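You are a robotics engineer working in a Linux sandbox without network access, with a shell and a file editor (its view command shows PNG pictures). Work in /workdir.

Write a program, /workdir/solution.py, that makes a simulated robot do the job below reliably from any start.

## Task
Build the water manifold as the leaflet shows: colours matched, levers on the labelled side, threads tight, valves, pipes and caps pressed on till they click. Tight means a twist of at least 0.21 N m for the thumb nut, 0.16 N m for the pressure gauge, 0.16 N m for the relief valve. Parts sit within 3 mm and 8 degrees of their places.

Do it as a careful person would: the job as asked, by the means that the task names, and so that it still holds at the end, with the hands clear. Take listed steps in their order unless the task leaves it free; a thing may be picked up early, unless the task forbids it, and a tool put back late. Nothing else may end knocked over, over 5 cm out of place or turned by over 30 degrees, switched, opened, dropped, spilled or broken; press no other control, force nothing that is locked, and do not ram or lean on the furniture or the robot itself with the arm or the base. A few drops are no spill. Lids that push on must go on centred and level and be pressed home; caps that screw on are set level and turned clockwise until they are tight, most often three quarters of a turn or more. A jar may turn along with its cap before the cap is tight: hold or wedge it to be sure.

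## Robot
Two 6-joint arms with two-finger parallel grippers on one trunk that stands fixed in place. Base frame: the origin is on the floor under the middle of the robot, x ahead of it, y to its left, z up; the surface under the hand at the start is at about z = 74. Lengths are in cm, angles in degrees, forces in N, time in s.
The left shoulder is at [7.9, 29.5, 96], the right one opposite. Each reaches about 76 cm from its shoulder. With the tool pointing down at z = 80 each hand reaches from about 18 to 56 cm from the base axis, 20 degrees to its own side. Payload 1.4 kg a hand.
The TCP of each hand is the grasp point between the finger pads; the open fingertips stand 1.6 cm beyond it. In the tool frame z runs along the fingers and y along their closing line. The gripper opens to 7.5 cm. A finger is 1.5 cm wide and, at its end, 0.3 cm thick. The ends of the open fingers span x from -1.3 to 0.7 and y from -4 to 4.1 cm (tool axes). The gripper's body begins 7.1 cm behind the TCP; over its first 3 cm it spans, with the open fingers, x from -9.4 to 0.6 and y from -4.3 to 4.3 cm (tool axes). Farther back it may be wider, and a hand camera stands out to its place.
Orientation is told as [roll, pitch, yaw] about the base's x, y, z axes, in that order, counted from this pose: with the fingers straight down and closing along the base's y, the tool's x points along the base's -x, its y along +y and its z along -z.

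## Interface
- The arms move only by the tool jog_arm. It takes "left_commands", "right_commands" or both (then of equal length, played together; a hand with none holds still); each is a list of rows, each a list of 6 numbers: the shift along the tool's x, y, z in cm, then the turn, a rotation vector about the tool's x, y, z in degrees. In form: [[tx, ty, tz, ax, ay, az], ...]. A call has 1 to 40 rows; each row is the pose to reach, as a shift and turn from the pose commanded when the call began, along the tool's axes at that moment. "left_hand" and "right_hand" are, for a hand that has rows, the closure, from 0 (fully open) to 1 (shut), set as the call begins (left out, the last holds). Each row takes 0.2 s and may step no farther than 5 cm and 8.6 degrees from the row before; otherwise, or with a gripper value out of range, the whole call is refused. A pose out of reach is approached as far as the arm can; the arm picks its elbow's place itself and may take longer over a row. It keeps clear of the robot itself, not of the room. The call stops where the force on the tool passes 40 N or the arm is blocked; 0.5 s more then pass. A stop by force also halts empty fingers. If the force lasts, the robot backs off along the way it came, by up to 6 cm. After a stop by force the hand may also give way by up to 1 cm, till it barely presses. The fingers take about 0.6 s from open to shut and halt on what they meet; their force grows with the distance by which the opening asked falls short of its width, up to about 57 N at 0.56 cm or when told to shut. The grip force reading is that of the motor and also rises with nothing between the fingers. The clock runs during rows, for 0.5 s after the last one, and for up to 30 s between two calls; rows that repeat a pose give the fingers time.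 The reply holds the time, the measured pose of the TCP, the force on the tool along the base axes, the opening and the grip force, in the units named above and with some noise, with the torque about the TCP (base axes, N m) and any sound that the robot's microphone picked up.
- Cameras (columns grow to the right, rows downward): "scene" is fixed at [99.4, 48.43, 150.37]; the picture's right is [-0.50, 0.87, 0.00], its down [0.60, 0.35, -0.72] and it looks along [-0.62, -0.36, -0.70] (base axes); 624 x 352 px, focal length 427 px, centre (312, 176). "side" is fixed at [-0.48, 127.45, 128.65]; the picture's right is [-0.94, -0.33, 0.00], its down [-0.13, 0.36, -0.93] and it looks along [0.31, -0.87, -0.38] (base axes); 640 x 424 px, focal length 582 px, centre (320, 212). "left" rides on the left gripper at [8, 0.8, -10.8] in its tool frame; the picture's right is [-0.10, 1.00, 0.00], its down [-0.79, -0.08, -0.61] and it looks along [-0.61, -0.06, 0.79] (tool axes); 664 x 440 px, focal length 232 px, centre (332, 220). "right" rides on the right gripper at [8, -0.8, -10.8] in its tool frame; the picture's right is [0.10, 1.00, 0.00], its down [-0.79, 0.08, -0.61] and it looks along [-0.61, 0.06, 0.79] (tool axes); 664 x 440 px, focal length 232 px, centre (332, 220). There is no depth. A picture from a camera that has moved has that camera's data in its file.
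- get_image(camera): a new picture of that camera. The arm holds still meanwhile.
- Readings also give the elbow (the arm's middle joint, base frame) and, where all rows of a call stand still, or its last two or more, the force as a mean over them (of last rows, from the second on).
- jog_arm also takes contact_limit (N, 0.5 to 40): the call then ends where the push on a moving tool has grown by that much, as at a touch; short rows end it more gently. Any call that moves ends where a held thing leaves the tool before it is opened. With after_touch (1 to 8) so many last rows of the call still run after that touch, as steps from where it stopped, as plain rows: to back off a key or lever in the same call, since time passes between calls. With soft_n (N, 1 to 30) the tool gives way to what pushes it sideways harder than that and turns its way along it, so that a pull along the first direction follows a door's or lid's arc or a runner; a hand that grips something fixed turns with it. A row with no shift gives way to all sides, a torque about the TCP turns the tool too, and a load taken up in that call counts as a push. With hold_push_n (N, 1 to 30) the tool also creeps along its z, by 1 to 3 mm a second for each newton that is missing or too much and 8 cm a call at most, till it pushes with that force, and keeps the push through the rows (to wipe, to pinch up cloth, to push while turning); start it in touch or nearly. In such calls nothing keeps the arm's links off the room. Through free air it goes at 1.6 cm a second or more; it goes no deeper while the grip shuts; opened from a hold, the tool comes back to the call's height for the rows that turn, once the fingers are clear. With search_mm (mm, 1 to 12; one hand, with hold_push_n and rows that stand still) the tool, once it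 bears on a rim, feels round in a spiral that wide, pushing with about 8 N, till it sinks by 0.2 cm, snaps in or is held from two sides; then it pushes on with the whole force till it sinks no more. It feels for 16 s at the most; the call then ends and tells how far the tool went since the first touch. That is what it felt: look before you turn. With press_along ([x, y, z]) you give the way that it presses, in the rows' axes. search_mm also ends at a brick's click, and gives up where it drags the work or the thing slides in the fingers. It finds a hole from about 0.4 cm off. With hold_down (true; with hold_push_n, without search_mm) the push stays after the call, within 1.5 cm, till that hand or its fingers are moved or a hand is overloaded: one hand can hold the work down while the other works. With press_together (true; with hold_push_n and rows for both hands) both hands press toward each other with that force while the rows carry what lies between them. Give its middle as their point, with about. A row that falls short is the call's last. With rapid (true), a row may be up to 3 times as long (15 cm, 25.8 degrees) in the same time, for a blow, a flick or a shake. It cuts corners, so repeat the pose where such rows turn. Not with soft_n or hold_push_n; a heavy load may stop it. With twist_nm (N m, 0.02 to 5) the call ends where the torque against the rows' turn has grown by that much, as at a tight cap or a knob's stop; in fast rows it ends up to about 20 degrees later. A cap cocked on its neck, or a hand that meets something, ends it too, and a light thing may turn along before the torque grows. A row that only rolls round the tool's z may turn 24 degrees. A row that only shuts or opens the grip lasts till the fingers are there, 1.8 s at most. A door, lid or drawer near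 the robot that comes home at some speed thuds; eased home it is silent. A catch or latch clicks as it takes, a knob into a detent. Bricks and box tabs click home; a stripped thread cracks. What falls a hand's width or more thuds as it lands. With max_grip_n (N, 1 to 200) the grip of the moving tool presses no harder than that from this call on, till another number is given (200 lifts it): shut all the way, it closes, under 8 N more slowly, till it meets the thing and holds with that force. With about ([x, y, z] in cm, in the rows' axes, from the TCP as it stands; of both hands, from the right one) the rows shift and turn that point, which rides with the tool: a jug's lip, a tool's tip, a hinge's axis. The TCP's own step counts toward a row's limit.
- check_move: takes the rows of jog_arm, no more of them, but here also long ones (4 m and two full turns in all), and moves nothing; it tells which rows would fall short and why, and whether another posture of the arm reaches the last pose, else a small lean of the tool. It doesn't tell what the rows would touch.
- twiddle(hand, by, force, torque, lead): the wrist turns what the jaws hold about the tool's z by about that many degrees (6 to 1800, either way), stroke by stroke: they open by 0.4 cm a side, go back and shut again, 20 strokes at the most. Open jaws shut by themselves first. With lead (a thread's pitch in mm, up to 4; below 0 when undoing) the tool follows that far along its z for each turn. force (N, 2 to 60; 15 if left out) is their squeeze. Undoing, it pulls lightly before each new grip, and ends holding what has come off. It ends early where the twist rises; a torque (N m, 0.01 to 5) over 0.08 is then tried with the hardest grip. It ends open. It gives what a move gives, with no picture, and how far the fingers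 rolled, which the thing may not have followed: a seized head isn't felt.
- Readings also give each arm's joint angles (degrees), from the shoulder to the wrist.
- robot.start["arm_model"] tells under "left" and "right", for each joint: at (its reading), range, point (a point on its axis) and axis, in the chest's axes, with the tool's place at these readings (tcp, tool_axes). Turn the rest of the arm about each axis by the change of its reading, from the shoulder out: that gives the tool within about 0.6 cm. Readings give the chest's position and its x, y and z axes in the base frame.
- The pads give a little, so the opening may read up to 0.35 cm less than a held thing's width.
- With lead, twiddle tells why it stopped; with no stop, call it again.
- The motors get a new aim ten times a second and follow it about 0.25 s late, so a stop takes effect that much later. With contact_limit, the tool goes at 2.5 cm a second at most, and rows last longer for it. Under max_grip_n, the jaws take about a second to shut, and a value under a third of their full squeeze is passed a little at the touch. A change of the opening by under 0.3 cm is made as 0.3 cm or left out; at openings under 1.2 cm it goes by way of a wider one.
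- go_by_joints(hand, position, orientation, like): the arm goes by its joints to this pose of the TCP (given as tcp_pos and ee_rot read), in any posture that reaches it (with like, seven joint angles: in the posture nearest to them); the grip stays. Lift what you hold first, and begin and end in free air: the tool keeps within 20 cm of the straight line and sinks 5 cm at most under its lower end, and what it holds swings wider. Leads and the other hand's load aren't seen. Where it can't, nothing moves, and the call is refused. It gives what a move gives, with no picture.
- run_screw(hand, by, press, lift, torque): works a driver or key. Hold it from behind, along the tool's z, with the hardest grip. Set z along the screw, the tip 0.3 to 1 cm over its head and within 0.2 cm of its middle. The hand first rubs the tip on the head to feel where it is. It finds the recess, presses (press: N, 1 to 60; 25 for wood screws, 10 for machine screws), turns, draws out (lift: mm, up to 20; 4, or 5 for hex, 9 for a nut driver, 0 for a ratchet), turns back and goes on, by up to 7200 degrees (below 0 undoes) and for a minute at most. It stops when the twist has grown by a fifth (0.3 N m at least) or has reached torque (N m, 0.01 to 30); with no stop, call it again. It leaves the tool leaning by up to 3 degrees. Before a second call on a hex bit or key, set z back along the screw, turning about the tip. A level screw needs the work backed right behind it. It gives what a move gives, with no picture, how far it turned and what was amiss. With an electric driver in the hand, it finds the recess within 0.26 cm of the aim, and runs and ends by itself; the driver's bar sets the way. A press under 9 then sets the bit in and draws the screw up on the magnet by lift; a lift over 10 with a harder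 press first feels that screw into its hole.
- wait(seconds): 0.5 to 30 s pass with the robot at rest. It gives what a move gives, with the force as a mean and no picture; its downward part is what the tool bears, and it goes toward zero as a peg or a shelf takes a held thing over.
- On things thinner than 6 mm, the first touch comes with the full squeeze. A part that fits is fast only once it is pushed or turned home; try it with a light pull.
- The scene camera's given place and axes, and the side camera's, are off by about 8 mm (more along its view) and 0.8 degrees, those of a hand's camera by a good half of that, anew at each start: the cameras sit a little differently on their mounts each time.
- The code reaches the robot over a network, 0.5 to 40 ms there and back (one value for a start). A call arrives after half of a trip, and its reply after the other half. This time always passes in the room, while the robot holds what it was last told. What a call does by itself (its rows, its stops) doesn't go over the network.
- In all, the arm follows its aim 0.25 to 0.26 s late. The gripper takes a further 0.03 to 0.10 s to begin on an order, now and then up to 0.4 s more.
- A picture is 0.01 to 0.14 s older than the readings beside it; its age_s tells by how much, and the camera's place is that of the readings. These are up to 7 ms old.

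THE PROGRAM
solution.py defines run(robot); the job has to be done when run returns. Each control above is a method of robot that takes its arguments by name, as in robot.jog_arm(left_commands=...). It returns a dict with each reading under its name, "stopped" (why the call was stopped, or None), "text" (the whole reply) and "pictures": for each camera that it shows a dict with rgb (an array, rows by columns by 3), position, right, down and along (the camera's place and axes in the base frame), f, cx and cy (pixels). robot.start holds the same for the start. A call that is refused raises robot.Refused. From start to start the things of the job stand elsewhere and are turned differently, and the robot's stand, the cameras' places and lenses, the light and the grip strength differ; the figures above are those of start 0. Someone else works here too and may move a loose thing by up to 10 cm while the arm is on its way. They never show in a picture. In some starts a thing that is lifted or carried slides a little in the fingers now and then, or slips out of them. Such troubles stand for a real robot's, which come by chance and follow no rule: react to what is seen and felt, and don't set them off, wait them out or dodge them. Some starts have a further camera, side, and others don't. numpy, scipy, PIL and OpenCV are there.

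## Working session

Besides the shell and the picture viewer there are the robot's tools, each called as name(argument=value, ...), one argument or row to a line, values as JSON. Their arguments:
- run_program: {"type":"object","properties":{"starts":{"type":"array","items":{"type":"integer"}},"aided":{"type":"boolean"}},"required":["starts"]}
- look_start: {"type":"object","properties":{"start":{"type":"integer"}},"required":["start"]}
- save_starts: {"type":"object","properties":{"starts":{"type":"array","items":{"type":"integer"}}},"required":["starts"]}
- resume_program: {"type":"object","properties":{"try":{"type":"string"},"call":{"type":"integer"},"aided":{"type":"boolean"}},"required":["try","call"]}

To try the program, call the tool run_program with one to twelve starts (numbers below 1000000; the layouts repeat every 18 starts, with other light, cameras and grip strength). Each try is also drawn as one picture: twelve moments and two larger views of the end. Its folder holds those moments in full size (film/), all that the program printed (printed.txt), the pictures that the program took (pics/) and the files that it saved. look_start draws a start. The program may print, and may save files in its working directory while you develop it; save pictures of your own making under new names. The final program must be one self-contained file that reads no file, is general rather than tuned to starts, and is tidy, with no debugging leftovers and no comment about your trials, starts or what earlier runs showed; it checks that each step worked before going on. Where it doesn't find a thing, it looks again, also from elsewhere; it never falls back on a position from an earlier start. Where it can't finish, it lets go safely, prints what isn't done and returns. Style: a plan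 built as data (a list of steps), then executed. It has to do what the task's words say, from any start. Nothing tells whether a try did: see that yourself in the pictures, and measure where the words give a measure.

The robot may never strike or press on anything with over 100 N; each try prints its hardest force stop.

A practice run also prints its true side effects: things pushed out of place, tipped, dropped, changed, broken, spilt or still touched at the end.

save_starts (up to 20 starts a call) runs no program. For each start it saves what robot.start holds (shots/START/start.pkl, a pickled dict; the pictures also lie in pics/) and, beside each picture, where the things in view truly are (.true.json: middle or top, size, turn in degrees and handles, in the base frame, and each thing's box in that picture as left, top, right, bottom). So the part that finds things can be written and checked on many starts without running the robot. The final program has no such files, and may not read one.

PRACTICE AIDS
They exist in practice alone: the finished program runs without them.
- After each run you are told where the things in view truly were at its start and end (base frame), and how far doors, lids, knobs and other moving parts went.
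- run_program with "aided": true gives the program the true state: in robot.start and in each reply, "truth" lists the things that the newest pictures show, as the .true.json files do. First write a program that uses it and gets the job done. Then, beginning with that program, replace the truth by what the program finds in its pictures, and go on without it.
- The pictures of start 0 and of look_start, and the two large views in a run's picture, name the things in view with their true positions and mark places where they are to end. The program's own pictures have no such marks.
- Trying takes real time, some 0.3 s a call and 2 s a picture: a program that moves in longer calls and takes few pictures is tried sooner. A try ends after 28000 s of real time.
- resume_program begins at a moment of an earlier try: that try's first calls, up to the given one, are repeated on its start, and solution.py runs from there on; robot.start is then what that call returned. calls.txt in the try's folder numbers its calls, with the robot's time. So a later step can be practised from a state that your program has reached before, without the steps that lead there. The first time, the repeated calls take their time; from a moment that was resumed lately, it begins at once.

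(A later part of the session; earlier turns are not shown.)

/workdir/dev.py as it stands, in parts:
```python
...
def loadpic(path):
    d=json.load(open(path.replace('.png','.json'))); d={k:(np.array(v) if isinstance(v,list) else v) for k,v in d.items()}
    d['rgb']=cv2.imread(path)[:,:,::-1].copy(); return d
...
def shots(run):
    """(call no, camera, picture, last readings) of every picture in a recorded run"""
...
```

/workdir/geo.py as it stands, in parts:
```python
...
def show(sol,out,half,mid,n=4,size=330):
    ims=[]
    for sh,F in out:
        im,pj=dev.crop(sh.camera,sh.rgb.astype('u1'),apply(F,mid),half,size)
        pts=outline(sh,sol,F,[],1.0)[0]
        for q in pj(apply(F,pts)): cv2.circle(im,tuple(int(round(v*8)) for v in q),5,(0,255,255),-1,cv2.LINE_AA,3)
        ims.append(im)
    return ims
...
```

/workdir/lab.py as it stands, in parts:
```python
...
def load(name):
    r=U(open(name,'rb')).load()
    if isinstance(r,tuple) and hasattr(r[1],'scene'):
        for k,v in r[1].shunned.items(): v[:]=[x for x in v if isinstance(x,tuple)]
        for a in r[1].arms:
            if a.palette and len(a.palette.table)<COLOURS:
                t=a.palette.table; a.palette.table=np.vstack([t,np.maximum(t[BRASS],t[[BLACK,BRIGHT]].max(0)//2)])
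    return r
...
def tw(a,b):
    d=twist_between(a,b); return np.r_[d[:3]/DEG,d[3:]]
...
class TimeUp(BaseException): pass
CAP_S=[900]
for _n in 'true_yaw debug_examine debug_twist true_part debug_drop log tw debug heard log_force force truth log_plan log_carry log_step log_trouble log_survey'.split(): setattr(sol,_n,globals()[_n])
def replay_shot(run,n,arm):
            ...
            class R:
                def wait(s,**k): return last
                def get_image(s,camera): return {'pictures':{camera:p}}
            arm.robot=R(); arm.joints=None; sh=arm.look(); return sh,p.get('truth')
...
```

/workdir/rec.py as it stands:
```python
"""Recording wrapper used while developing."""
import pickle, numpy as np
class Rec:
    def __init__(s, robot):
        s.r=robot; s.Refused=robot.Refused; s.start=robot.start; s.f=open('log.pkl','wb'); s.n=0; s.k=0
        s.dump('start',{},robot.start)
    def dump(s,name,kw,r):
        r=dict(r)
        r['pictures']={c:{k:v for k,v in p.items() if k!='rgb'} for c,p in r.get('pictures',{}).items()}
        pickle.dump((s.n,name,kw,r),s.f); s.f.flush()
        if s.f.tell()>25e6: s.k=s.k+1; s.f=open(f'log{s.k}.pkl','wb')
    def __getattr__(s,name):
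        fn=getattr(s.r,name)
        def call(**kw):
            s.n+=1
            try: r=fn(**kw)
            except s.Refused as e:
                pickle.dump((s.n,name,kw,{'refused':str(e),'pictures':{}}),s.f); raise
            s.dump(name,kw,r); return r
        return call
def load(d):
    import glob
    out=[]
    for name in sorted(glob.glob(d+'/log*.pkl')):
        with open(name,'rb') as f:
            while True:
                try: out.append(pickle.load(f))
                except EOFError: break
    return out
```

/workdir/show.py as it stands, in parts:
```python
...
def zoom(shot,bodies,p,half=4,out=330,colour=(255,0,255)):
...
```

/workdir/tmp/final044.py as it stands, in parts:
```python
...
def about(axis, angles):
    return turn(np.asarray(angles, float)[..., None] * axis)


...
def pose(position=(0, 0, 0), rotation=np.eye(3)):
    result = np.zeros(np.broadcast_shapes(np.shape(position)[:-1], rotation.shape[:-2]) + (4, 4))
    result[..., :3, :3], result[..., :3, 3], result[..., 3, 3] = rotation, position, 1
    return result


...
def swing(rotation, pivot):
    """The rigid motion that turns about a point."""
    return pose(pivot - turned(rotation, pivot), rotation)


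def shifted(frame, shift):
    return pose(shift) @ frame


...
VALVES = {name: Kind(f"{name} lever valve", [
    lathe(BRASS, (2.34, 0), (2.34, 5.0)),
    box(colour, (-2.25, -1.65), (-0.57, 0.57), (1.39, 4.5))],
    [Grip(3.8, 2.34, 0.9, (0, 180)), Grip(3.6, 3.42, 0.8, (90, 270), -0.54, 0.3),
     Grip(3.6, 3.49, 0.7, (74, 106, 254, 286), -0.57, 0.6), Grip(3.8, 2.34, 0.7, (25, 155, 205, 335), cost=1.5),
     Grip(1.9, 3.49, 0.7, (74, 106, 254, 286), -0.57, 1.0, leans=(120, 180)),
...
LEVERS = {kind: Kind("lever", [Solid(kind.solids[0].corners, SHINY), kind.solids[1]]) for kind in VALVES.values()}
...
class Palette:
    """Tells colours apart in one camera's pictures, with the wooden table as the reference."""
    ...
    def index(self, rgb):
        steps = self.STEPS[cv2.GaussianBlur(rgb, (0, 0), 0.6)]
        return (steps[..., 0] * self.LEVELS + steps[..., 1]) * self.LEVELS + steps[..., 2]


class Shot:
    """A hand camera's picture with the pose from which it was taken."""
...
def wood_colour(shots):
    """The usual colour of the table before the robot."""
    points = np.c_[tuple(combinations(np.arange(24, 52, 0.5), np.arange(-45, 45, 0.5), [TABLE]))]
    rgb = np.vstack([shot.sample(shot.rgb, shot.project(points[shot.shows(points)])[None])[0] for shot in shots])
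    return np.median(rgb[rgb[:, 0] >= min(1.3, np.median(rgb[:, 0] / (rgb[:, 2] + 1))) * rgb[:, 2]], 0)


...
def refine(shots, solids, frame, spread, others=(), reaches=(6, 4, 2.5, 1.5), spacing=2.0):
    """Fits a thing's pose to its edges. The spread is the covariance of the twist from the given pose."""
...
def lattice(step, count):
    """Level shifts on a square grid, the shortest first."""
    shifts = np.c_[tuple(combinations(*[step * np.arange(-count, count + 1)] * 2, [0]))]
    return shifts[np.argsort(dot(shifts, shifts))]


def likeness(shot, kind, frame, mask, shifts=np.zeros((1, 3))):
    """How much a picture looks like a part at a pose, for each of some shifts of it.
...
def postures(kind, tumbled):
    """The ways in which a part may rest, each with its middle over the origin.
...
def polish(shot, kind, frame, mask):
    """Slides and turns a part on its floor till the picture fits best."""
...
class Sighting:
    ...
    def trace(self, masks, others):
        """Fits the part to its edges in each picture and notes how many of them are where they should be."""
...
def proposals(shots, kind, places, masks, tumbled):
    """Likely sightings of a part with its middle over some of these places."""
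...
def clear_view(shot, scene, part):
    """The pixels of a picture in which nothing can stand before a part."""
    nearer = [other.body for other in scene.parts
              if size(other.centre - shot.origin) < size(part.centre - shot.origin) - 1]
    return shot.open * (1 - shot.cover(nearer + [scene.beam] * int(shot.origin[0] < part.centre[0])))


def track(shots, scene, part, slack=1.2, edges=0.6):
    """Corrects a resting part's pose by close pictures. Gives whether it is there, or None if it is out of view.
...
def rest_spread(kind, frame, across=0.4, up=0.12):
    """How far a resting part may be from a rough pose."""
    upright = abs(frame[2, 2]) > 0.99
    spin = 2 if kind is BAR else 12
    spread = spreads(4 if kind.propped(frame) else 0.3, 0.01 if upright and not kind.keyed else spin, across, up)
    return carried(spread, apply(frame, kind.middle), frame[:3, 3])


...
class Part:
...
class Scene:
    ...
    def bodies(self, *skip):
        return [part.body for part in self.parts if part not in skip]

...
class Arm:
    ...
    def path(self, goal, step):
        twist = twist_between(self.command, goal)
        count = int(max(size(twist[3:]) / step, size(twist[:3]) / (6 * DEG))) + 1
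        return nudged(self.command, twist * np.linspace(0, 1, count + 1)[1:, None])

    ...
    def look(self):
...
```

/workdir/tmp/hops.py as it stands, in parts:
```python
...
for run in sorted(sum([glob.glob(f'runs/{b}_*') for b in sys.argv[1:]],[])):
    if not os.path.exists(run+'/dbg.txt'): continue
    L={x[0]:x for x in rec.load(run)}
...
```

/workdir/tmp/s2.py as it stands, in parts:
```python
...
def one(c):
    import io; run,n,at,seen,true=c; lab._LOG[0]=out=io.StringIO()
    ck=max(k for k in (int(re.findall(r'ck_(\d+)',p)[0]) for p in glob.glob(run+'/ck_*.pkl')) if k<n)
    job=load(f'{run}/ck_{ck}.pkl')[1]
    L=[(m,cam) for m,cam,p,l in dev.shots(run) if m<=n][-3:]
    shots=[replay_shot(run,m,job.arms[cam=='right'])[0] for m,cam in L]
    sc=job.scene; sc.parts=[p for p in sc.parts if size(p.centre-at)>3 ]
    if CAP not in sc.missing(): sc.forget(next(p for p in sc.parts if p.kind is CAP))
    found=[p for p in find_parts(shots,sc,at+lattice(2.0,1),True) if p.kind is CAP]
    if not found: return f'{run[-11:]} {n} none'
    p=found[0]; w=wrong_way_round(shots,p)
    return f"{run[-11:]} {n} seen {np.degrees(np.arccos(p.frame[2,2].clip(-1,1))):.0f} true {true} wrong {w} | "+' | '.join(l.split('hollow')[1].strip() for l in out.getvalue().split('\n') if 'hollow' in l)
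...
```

```bash
cd /workdir; cat > tmp/ends.py <<'E'
import sys; sys.path.insert(0,'/workdir')
import lab,dev,show,cv2,json,glob,pickle
from lab import *
sol.log=lambda *a:None
def shot_of(run,n):
    p=dev.loadpic(glob.glob(f'/workdir/runs/{run}/pics/{n:03d}_*.png')[0])
    cam=pose(p['position'],np.c_[p['right'],p['down'],p['along']])
    pal=Palette(wood_colour([Shot(p,cam,None,[])]))
    return Shot(p,cam,pal,[]),p
ims=[]
for n,uv in [(954,(322,140)),(984,(329,205)),(987,(317,148)),(991,(322,181)),(1020,(333,155)),(1024,(333,175))]:
    sh,p=shot_of('044_start169',n); kind=VALVES['white']
    c=dev.hit(p,*uv,75.2 if n<1000 else 76.5)
    pl=c*[1,1,0]+[0,0,74]+lattice(0.3,4)
    S=proposals([sh],kind,pl,{sh:sh.open},True)
    for s in S: s.trace({sh:sh.open},[])
    S=[s for s in S if (abs(s.part.frame[2,2])>.5)==(n>1000)]
    s=max(S,key=lambda s:s.worth); f=s.part.frame
    out=[]
    for g in (f,f@swing(about(X,math.pi),kind.middle)):
        fit=refine([sh],kind.solids,g,rest_spread(kind,g,up=0.3),(),(5,3,2,1.5))
        out.append(fit); print(n,'axis',g[:3,2].round(2),'hits',fit.hits,fit.total,'like',likeness(sh,kind,fit.frame,sh.open)[0].round(2),likeness(sh,LEVERS[kind],fit.frame,sh.open)[0].round(2),'moved',tw(g,fit.frame))
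    ims.append(np.vstack([show.zoom(sh,[(kind.solids,x.frame)],c,4.0,300) for x in out]))
cv2.imwrite('/workdir/tmp/b.png',np.hstack(ims)[:,:,::-1])
E
time ./py tmp/ends.py; ./py - <<'E'
import rec
for n,name,kw,r in rec.load('/workdir/runs/036_start136'):
    if n==1013: print([t for t in r['truth'] if 'blue lever' in t['name']]); break
E
```

```text
[{'name': 'blue lever valve', 'centre': [46.8, 23.7, 75.0], 'size': [2.4, 3.5, 5.0], 'yaw': -7.0, 'tilt': 90, 'foot_top_z': [73.4, 76.6]}]Traceback (most recent call last):
  File "/workdir/tmp/ends.py", line 12, in <module>
    sh,p=shot_of('044_start169',n); kind=VALVES['white']
         ~~~~~~~^^^^^^^^^^^^^^^^^^
  File "/workdir/tmp/ends.py", line 8, in shot_of
    pal=Palette(wood_colour([Shot(p,cam,None,[])]))
                ~~~~~~~~~~~^^^^^^^^^^^^^^^^^^^^^^^
  File "/workdir/sol.py", line 538, in wood_colour
    rgb = np.vstack([shot.sample(shot.rgb, shot.project(points[shot.shows(points)])[None])[0] for shot in shots])
                     ~~~~~~~~~~~^^^^^^^^^^^^^^^^^^^^^^^^^^^^^^^^^^^^^^^^^^^^^^^^^^^^^^^^^^
  File "/workdir/sol.py", line 532, in sample
    return cv2.remap(image.astype(np.float32, copy=False), grid, None, cv2.INTER_LINEAR, borderMode=cv2.BORDER_REPLICATE)
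           ~~~~~~~~~^^^^^^^^^^^^^^^^^^^^^^^^^^^^^^^^^^^^^^^^^^^^^^^^^^^^^^^^^^^^^^^^^^^^^^^^^^^^^^^^^^^^^^^^^^^^^^^^^^^^^
cv2.error: OpenCV(4.12.0) /io/opencv/modules/imgproc/src/imgwarp.cpp:1703: error: (-215:Assertion failed) !_map1.empty() in function 'remap'


real	0m1.788s
user	0m1.195s
sys	0m0.208s
```

```bash
cd /workdir; sed -i 's|pal=Palette(wood_colour(\[Shot(p,cam,None,\[\])\]))|q=dev.loadpic(sorted(glob.glob(f"/workdir/runs/{run}/pics/00[1-9]_left.png"))[0]); pal=Palette(wood_colour([Shot(q,pose(q["position"],np.c_[q["right"],q["down"],q["along"]]),None,[])]))|' tmp/ends.py; time ./py tmp/ends.py
```

```text
954 axis [0.89 0.46 0.  ] hits 57 135 like [0.57] [-0.02] moved [-0.    0.01 -1.06 -0.2  -0.07  0.09]
954 axis [-0.89 -0.46 -0.  ] hits 52 139 like [0.35] [-0.19] moved [-0.   -0.01 -0.83 -0.2  -0.15  0.11]
984 axis [-0.17 -0.99  0.  ] hits 112 143 like [0.76] [-0.06] moved [-0.02  0.01 -0.36  0.02 -0.   -0.  ]
984 axis [ 0.17  0.99 -0.  ] hits 99 143 like [0.78] [0.16] moved [-0.01  0.02 -0.01 -0.   -0.    0.01]
987 axis [0.19 0.98 0.  ] hits 59 127 like [0.56] [0.16] moved [ 0.03  0.01  0.75  0.06 -0.01  0.07]
987 axis [-0.19 -0.98 -0.  ] hits 58 125 like [0.49] [-0.06] moved [ 0.02  0.01  0.75 -0.01 -0.01  0.06]
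991 axis [ 0.27  0.96 -0.  ] hits 38 115 like [0.33] [-0.59] moved [ 0.03 -0.03  2.26  0.02 -0.2   0.24]
991 axis [-0.27 -0.96  0.  ] hits 30 109 like [0.35] [-0.72] moved [-0.01 -0.    1.7  -0.12  0.07  0.23]
1020 axis [-0.  0. -1.] hits 111 126 like [0.72] [0.86] moved [ 0.06 -0.    0.26 -0.07 -0.03  0.1 ]
1020 axis [ 0. -0.  1.] hits 89 128 like [0.54] [0.35] moved [ 0.09  0.03  0.2  -0.07 -0.02  0.09]
1024 axis [ 0.  0. -1.] hits 108 139 like [0.73] [0.89] moved [ 0.08 -0.09  1.18 -0.07 -0.02  0.09]
1024 axis [-0. -0.  1.] hits 90 141 like [0.58] [0.16] moved [ 0.05 -0.02  0.53 -0.07 -0.02  0.1 ]
real	0m5.260s
user	0m4.859s
sys	0m0.301s
```

View /workdir/tmp/b.png

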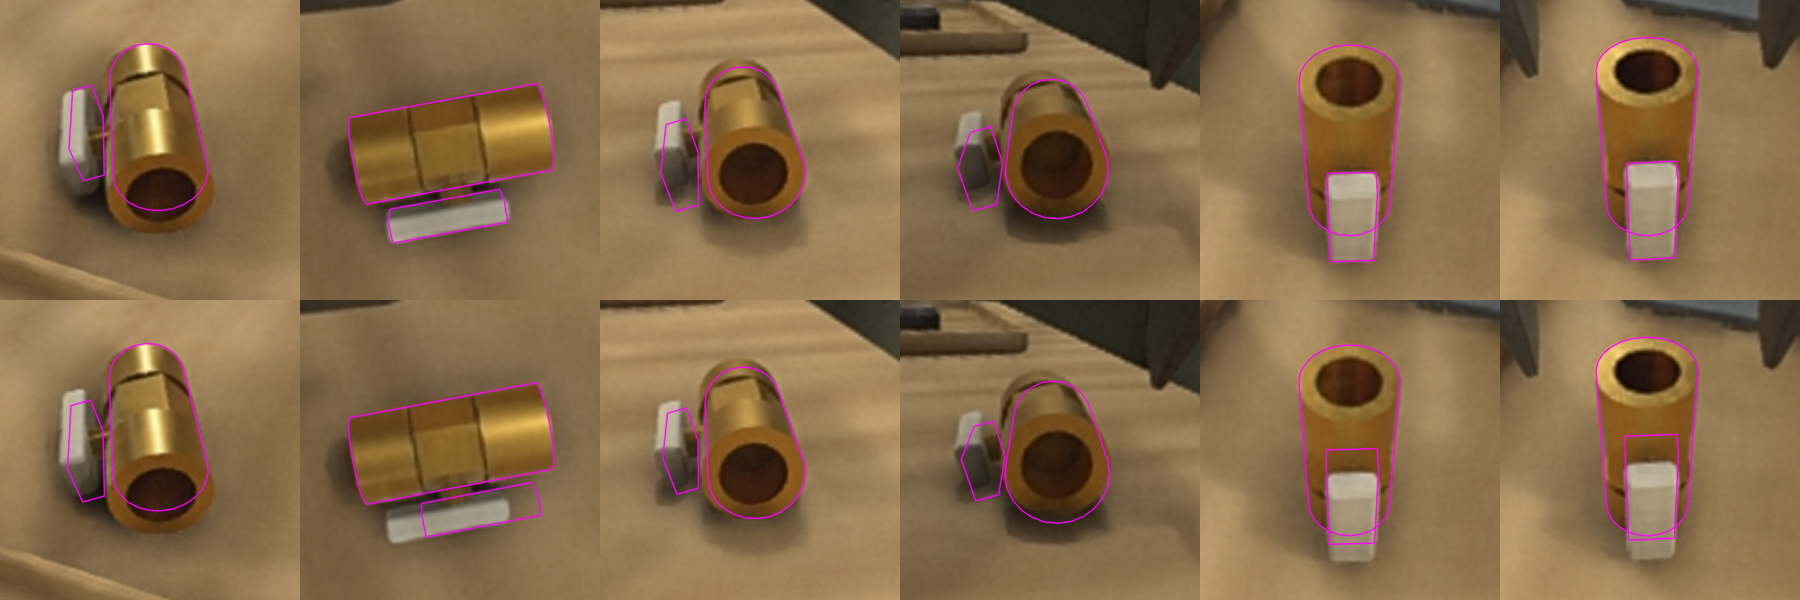

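```bash
cd /workdir; cat > tmp/ends2.py <<'E'
import sys; sys.path.insert(0,'/workdir')
import lab,dev,glob,re,pickle,rec
from lab import *
sol.log=lambda *a:None
out=[]
for run in sys.argv[2:]:
    L=open(run+'/dbg.txt').read().split('\n'); cks=sorted(int(f.split('_')[-1][:-4]) for f in glob.glob(run+'/ck_*.pkl'))
    if not cks: continue
    SH={n:(cam,p,last) for n,cam,p,last in dev.shots(run)}; carry=None
    for l in L:
        m=re.match(r'\[(\d+)\]  carry (\w+) lever valve \[(.*?)\] (\S+)',l)
        if ' carry ' in l: carry=m
        if 'rivals' in l and carry:
            n=int(l[1:l.index(']')]); kind=VALVES[carry[2]]; c=np.array(carry[3].split(),float); up=float(carry[4])
            if 0.1<abs(up)<0.95: continue
            job=load(f'{run}/ck_{max(k for k in cks if k<n)}.pkl')[1]; cam,p,last=SH[n]; arm=job.arms[cam=='right']
            p=dict(p); p['rgb']=dev.rgb(p)
            class R:
                def wait(s,**k): return last
                def get_image(s,camera): return {'pictures':{camera:p}}
            arm.robot=R(); arm.joints=None; sh=arm.look(); sc=job.scene
            sc.parts=[q for q in sc.parts if q.kind is not kind]
            T=[t for t in p['truth'] or [] if t['name']==kind.name]
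            if not T: continue
            t=T[0]; floor=c[2]-(2.5 if abs(up)>.5 else 1.17)
            fr=[f for f in postures(kind,False) if (abs(f[2,2])>.5)==(abs(up)>.5)]; shifts=np.r_[c[:2],floor]+lattice(0.3,2)
            mask=sh.open; S=np.array([likeness(sh,kind,f,mask,shifts)[0] for f in fr]); b,s=np.unravel_index(S.argmax(),S.shape)
            part=Part(kind,polish(sh,kind,shifted(fr[b],shifts[s]),mask))
            if not track([sh],sc,part): continue
            mask=clear_view(sh,sc,part); row=[]
            for g in (part.frame,part.frame@swing(about(X,math.pi),kind.middle)):
                fit=refine([sh],kind.solids,g,rest_spread(kind,g,up=0.3),[sc.beam,*sc.bodies(part)],(5,3,2,1.5))
                row+=[fit.hits,fit.total,likeness(sh,kind,fit.frame,mask)[0][0],likeness(sh,LEVERS[kind],fit.frame,mask)[0][0]]
            out.append((run[-12:],n,carry[2],up,t['yaw'],t['tilt'],part.frame,sh.origin,row))
pickle.dump(out,open(sys.argv[1],'wb'))
E
time (timeout 200 ./py tmp/ends2.py /workdir/tmp/e1.pkl /workdir/runs/036_start1{36,37,38,39,40,41} /workdir/runs/034_start12{0,1,2} & timeout 200 ./py tmp/ends2.py /workdir/tmp/e2.pkl /workdir/runs/036_start14{2,3,4,5,6,7} /workdir/runs/034_start12{3,4,7}; wait)
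./py - <<'E'
import pickle,numpy as np
D=pickle.load(open('tmp/e1.pkl','rb'))+pickle.load(open('tmp/e2.pkl','rb'))
print(len(D))
for r,n,c,up,yaw,tilt,f,o,row in [d for d in D if abs(d[3])<.5][:25]:
    print(r,n,c,yaw,tilt,'z',round(np.degrees(np.arctan2(f[1,2],f[0,2]))),'x',round(np.degrees(np.arctan2(f[1,0],f[0,0]))),np.round(row,2))
E
```

```text
Traceback (most recent call last):
  File "/workdir/tmp/ends2.py", line 21, in <module>
    arm.robot=R(); arm.joints=None; sh=arm.look(); sc=job.scene
                                       ~~~~~~~~^^
  File "/workdir/sol.py", line 1444, in look
    self.take(self.robot.wait(seconds=0.5))
    ~~~~~~~~~^^^^^^^^^^^^^^^^^^^^^^^^^^^^^^
  File "/workdir/sol.py", line 1247, in take
    log_force(self, reading("ft_force"), reply)
    ~~~~~~~~~^^^^^^^^^^^^^^^^^^^^^^^^^^^^^^^^^^
  File "/workdir/lab.py", line 78, in log_force
    if r.get('time',0)>CAP_S[0]: raise TimeUp()
                                 ^^^^^^^^^^^^^^
lab.TimeUp
Traceback (most recent call last):
  File "/workdir/tmp/ends2.py", line 21, in <module>
    arm.robot=R(); arm.joints=None; sh=arm.look(); sc=job.scene
                                       ~~~~~~~~^^
  File "/workdir/sol.py", line 1444, in look
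    self.take(self.robot.wait(seconds=0.5))
    ~~~~~~~~~^^^^^^^^^^^^^^^^^^^^^^^^^^^^^^
  File "/workdir/sol.py", line 1247, in take
    log_force(self, reading("ft_force"), reply)
    ~~~~~~~~~^^^^^^^^^^^^^^^^^^^^^^^^^^^^^^^^^^
  File "/workdir/lab.py", line 78, in log_force
    if r.get('time',0)>CAP_S[0]: raise TimeUp()
                                 ^^^^^^^^^^^^^^
lab.TimeUp

real	0m2.668s
user	0m4.613s
sys	0m0.246s
Traceback (most recent call last):
  File "<stdin>", line 2, in <module>
FileNotFoundError: [Errno 2] No such file or directory: 'tmp/e1.pkl'
```

```bash
cd /workdir; sed -i 's/^CAP_S=\[900\]/CAP_S=[4400]/' lab.py
time (timeout 200 ./py tmp/ends2.py /workdir/tmp/e1.pkl /workdir/runs/036_start1{36,37,38,39,40,41} /workdir/runs/034_start12{0,1,2,5,6,8} & timeout 200 ./py tmp/ends2.py /workdir/tmp/e2.pkl /workdir/runs/036_start14{2,3,4,5,6,7} /workdir/runs/034_start1{23,24,27,29,30,31}; wait)
./py - <<'E'
import pickle,numpy as np
D=pickle.load(open('tmp/e1.pkl','rb'))+pickle.load(open('tmp/e2.pkl','rb'))
print(len(D))
for r,n,c,up,yaw,tilt,f,o,row in [d for d in D if abs(d[3])<.5][:22]:
    print(r,n,c,yaw,tilt,'z',round(np.degrees(np.arctan2(f[1,2],f[0,2]))),'x',round(np.degrees(np.arctan2(f[1,0],f[0,0]))),np.round(row,2).tolist())
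E
```

```text
228
036_start136 1013 blue -7.0 90 z 81 x 171 [114.0, 172.0, 0.68, 0.36, 140.0, 168.0, 0.75, 0.72]
036_start136 1045 blue -8.0 90 z -99 x 171 [113.0, 146.0, 0.54, 0.71, 91.0, 143.0, 0.46, 0.19]
036_start136 1138 red -12.0 90 z -103 x 167 [101.0, 130.0, 0.71, 0.25, 87.0, 129.0, 0.61, -0.03]
036_start136 1175 red -13.0 90 z -104 x 166 [111.0, 129.0, 0.72, 0.26, 99.0, 130.0, 0.58, -0.11]
036_start136 1178 red -13.0 90 z -104 x 166 [105.0, 128.0, 0.71, 0.3, 95.0, 129.0, 0.59, -0.02]
036_start136 1206 red 12.0 90 z -80 x -170 [82.0, 106.0, 0.95, 0.86, 70.0, 106.0, 0.84, 0.52]
036_start136 1213 red 12.0 90 z -80 x -170 [126.0, 151.0, 0.69, 0.84, 101.0, 147.0, 0.66, 0.4]
036_start136 1280 green 97.0 90 z 5 x -85 [128.0, 156.0, 0.86, 0.79, 104.0, 158.0, 0.76, 0.19]
036_start136 1315 green -8.0 90 z -99 x 171 [108.0, 143.0, 0.63, 0.98, 91.0, 140.0, 0.59, 0.67]
036_start136 1395 red 12.0 90 z -80 x -170 [86.0, 106.0, 0.96, 1.0, 70.0, 106.0, 0.83, 0.51]
036_start137 814 blue -112.0 90 z 160 x 70 [78.0, 113.0, -0.05, 0.29, 58.0, 110.0, -0.12, 0.07]
036_start137 904 red -19.0 90 z 73 x 163 [81.0, 126.0, 0.93, 0.0, 85.0, 127.0, 0.93, 0.0]
036_start137 963 red -92.0 90 z -180 x 90 [85.0, 141.0, 0.3, 0.55, 70.0, 137.0, 0.26, 0.37]
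036_start137 1113 green -10.0 90 z -97 x 173 [99.0, 125.0, 0.85, 0.99, 101.0, 125.0, 0.84, 0.48]
036_start138 769 red 89.0 90 z -1 x -91 [81.0, 129.0, 0.73, 0.07, 76.0, 129.0, 0.67, -0.26]
036_start138 804 red -148.0 90 z 121 x 31 [87.0, 114.0, 0.63, 0.52, 77.0, 124.0, 0.58, 0.25]
036_start138 950 green -9.0 90 z -100 x 170 [116.0, 135.0, 0.64, 0.73, 94.0, 129.0, 0.58, 0.26]
036_start139 855 blue -3.0 90 z -95 x 175 [101.0, 131.0, 0.83, 1.0, 94.0, 131.0, 0.77, 0.32]
036_start139 886 blue -28.0 90 z -119 x 151 [105.0, 131.0, 0.64, 0.77, 82.0, 127.0, 0.61, 0.69]
036_start139 980 red -1.0 90 z -92 x 178 [91.0, 132.0, 0.73, 0.26, 79.0, 131.0, 0.64, -0.15]
036_start139 1007 red -47.0 90 z -139 x 131 [105.0, 136.0, 0.47, 0.5, 94.0, 129.0, 0.43, 0.17]
036_start139 1154 green -3.0 90 z -95 x 175 [123.0, 131.0, 0.93, 1.0, 115.0, 131.0, 0.91, 0.51]
real	0m38.282s
user	1m11.528s
sys	0m1.511s
```

```bash
cd /workdir; ./py - <<'E'
import pickle,numpy as np
D=pickle.load(open('tmp/e1.pkl','rb'))+pickle.load(open('tmp/e2.pkl','rb'))
R=[]
for r,n,c,up,yaw,tilt,f,o,row in D:
    a,b=np.array(row[:4]),np.array(row[4:])
    if abs(up)<.5:
        z=np.degrees(np.arctan2(f[1,2],f[0,2])); ok=abs((z+90-yaw+180)%360-180)<90
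    else: ok=f[2,2]>0
    if not ok: a,b=b,a
    R.append((r,n,c,up,a[0]/a[1]-b[0]/b[1],a[2]-b[2],a[3]-b[3],a[0]-b[0],a[0]))
for name,sel in (('lying',lambda x:abs(x[3])<.5),('standing',lambda x:abs(x[3])>.5)):
    for col in (lambda c:c=='white',lambda c:c!='white'):
        S=[x for x in R if sel(x) and col(x[2])]; M=np.array([x[4:7] for x in S])
        print(name,'white' if col('white') else 'other',len(S))
        for lab,v in (('share',M[:,0]),('like',M[:,1]),('lever',M[:,2]),('old',(M[:,1]+M[:,2])/2),('new',(M[:,1]+M[:,2])/2+2.5*M[:,0])):
            print('  ',lab,np.percentile(v,[0,5,10,25,50,90]).round(2))
for x in sorted(R,key=lambda x:(x[5]+x[6])/2+2.5*x[4])[:14]: print(x[:4],np.round(x[4:],2))
E
```

```text
lying white 13
   share [-0.02 -0.01  0.01  0.06  0.07  0.12]
   like [-0.06 -0.03 -0.02 -0.01  0.02  0.07]
   lever [-0.03 -0.    0.03  0.11  0.16  0.34]
   old [-0.02 -0.01  0.01  0.05  0.08  0.21]
   new [-0.05  0.02  0.08  0.22  0.24  0.46]
lying other 117
   share [-0.16  0.03  0.05  0.08  0.12  0.17]
   like [-0.23 -0.01  0.    0.02  0.06  0.12]
   lever [-0.74 -0.02  0.11  0.22  0.39  0.59]
   old [-0.49 -0.01  0.06  0.12  0.22  0.35]
   new [-0.89  0.21  0.29  0.42  0.51  0.66]
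standing white 24
   share [-0.11  0.05  0.08  0.1   0.17  0.22]
   like [-0.09 -0.08 -0.02 -0.01  0.03  0.08]
   lever [-0.16 -0.13 -0.08 -0.04  0.04  0.16]
   old [-0.09 -0.06 -0.05 -0.02  0.04  0.11]
   new [-0.32  0.05  0.16  0.3   0.45  0.62]
standing other 74
   share [-0.06  0.02  0.09  0.13  0.16  0.2 ]
   like [-0.09 -0.03  0.02  0.06  0.09  0.19]
   lever [0.   0.01 0.18 0.24 0.31 0.68]
   old [-0.04  0.01  0.1   0.16  0.22  0.39]
   new [-0.18  0.11  0.47  0.54  0.64  0.77]
('036_start147', 1017, 'blue', 0.0) [ -0.16  -0.23  -0.74 -19.    39.  ]
('034_start121', 965, 'blue', 0.0) [ -0.12  -0.08  -0.58 -14.    58.  ]
('036_start140', 1144, 'green', -0.0) [-1.4e-01  1.0e-02 -4.6e-01 -1.7e+01  4.6e+01]
('036_start146', 1040, 'white', 1.0) [-0.11 -0.09  0.   -1.   57.  ]
('034_start127', 1370, 'blue', 1.0) [-5.0e-02 -9.0e-02  0.0e+00  0.0e+00  6.4e+01]
('036_start138', 710, 'blue', 1.0) [-0.06 -0.05  0.    0.   50.  ]
('034_start120', 786, 'blue', 1.0) [-0.06 -0.05  0.    0.   48.  ]
('034_start124', 1880, 'blue', 1.0) [-5.0e-02 -6.0e-02  0.0e+00  0.0e+00  6.1e+01]
('034_start122', 982, 'red', -0.0) [-1.0e-02 -2.0e-02 -1.1e-01  2.0e+00  7.5e+01]
('034_start130', 1159, 'white', 0.03) [-2.0e-02 -1.0e-02  2.0e-02 -3.0e+00  8.6e+01]
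('036_start139', 1090, 'white', 1.0) [ 5.0e-02 -2.0e-02 -1.6e-01  8.0e+00  9.9e+01]
('034_start131', 1053, 'white', -0.0) [-0.0e+00  2.0e-02  1.1e-01  3.0e+00  7.0e+01]
('036_start137', 904, 'red', -0.0) [3.0e-02 0.0e+00 0.0e+00 4.0e+00 8.5e+01]
('034_start126', 1172, 'white', 1.0) [ 7.00e-02 -2.00e-02 -8.00e-02  1.10e+01  1.07e+02]
```

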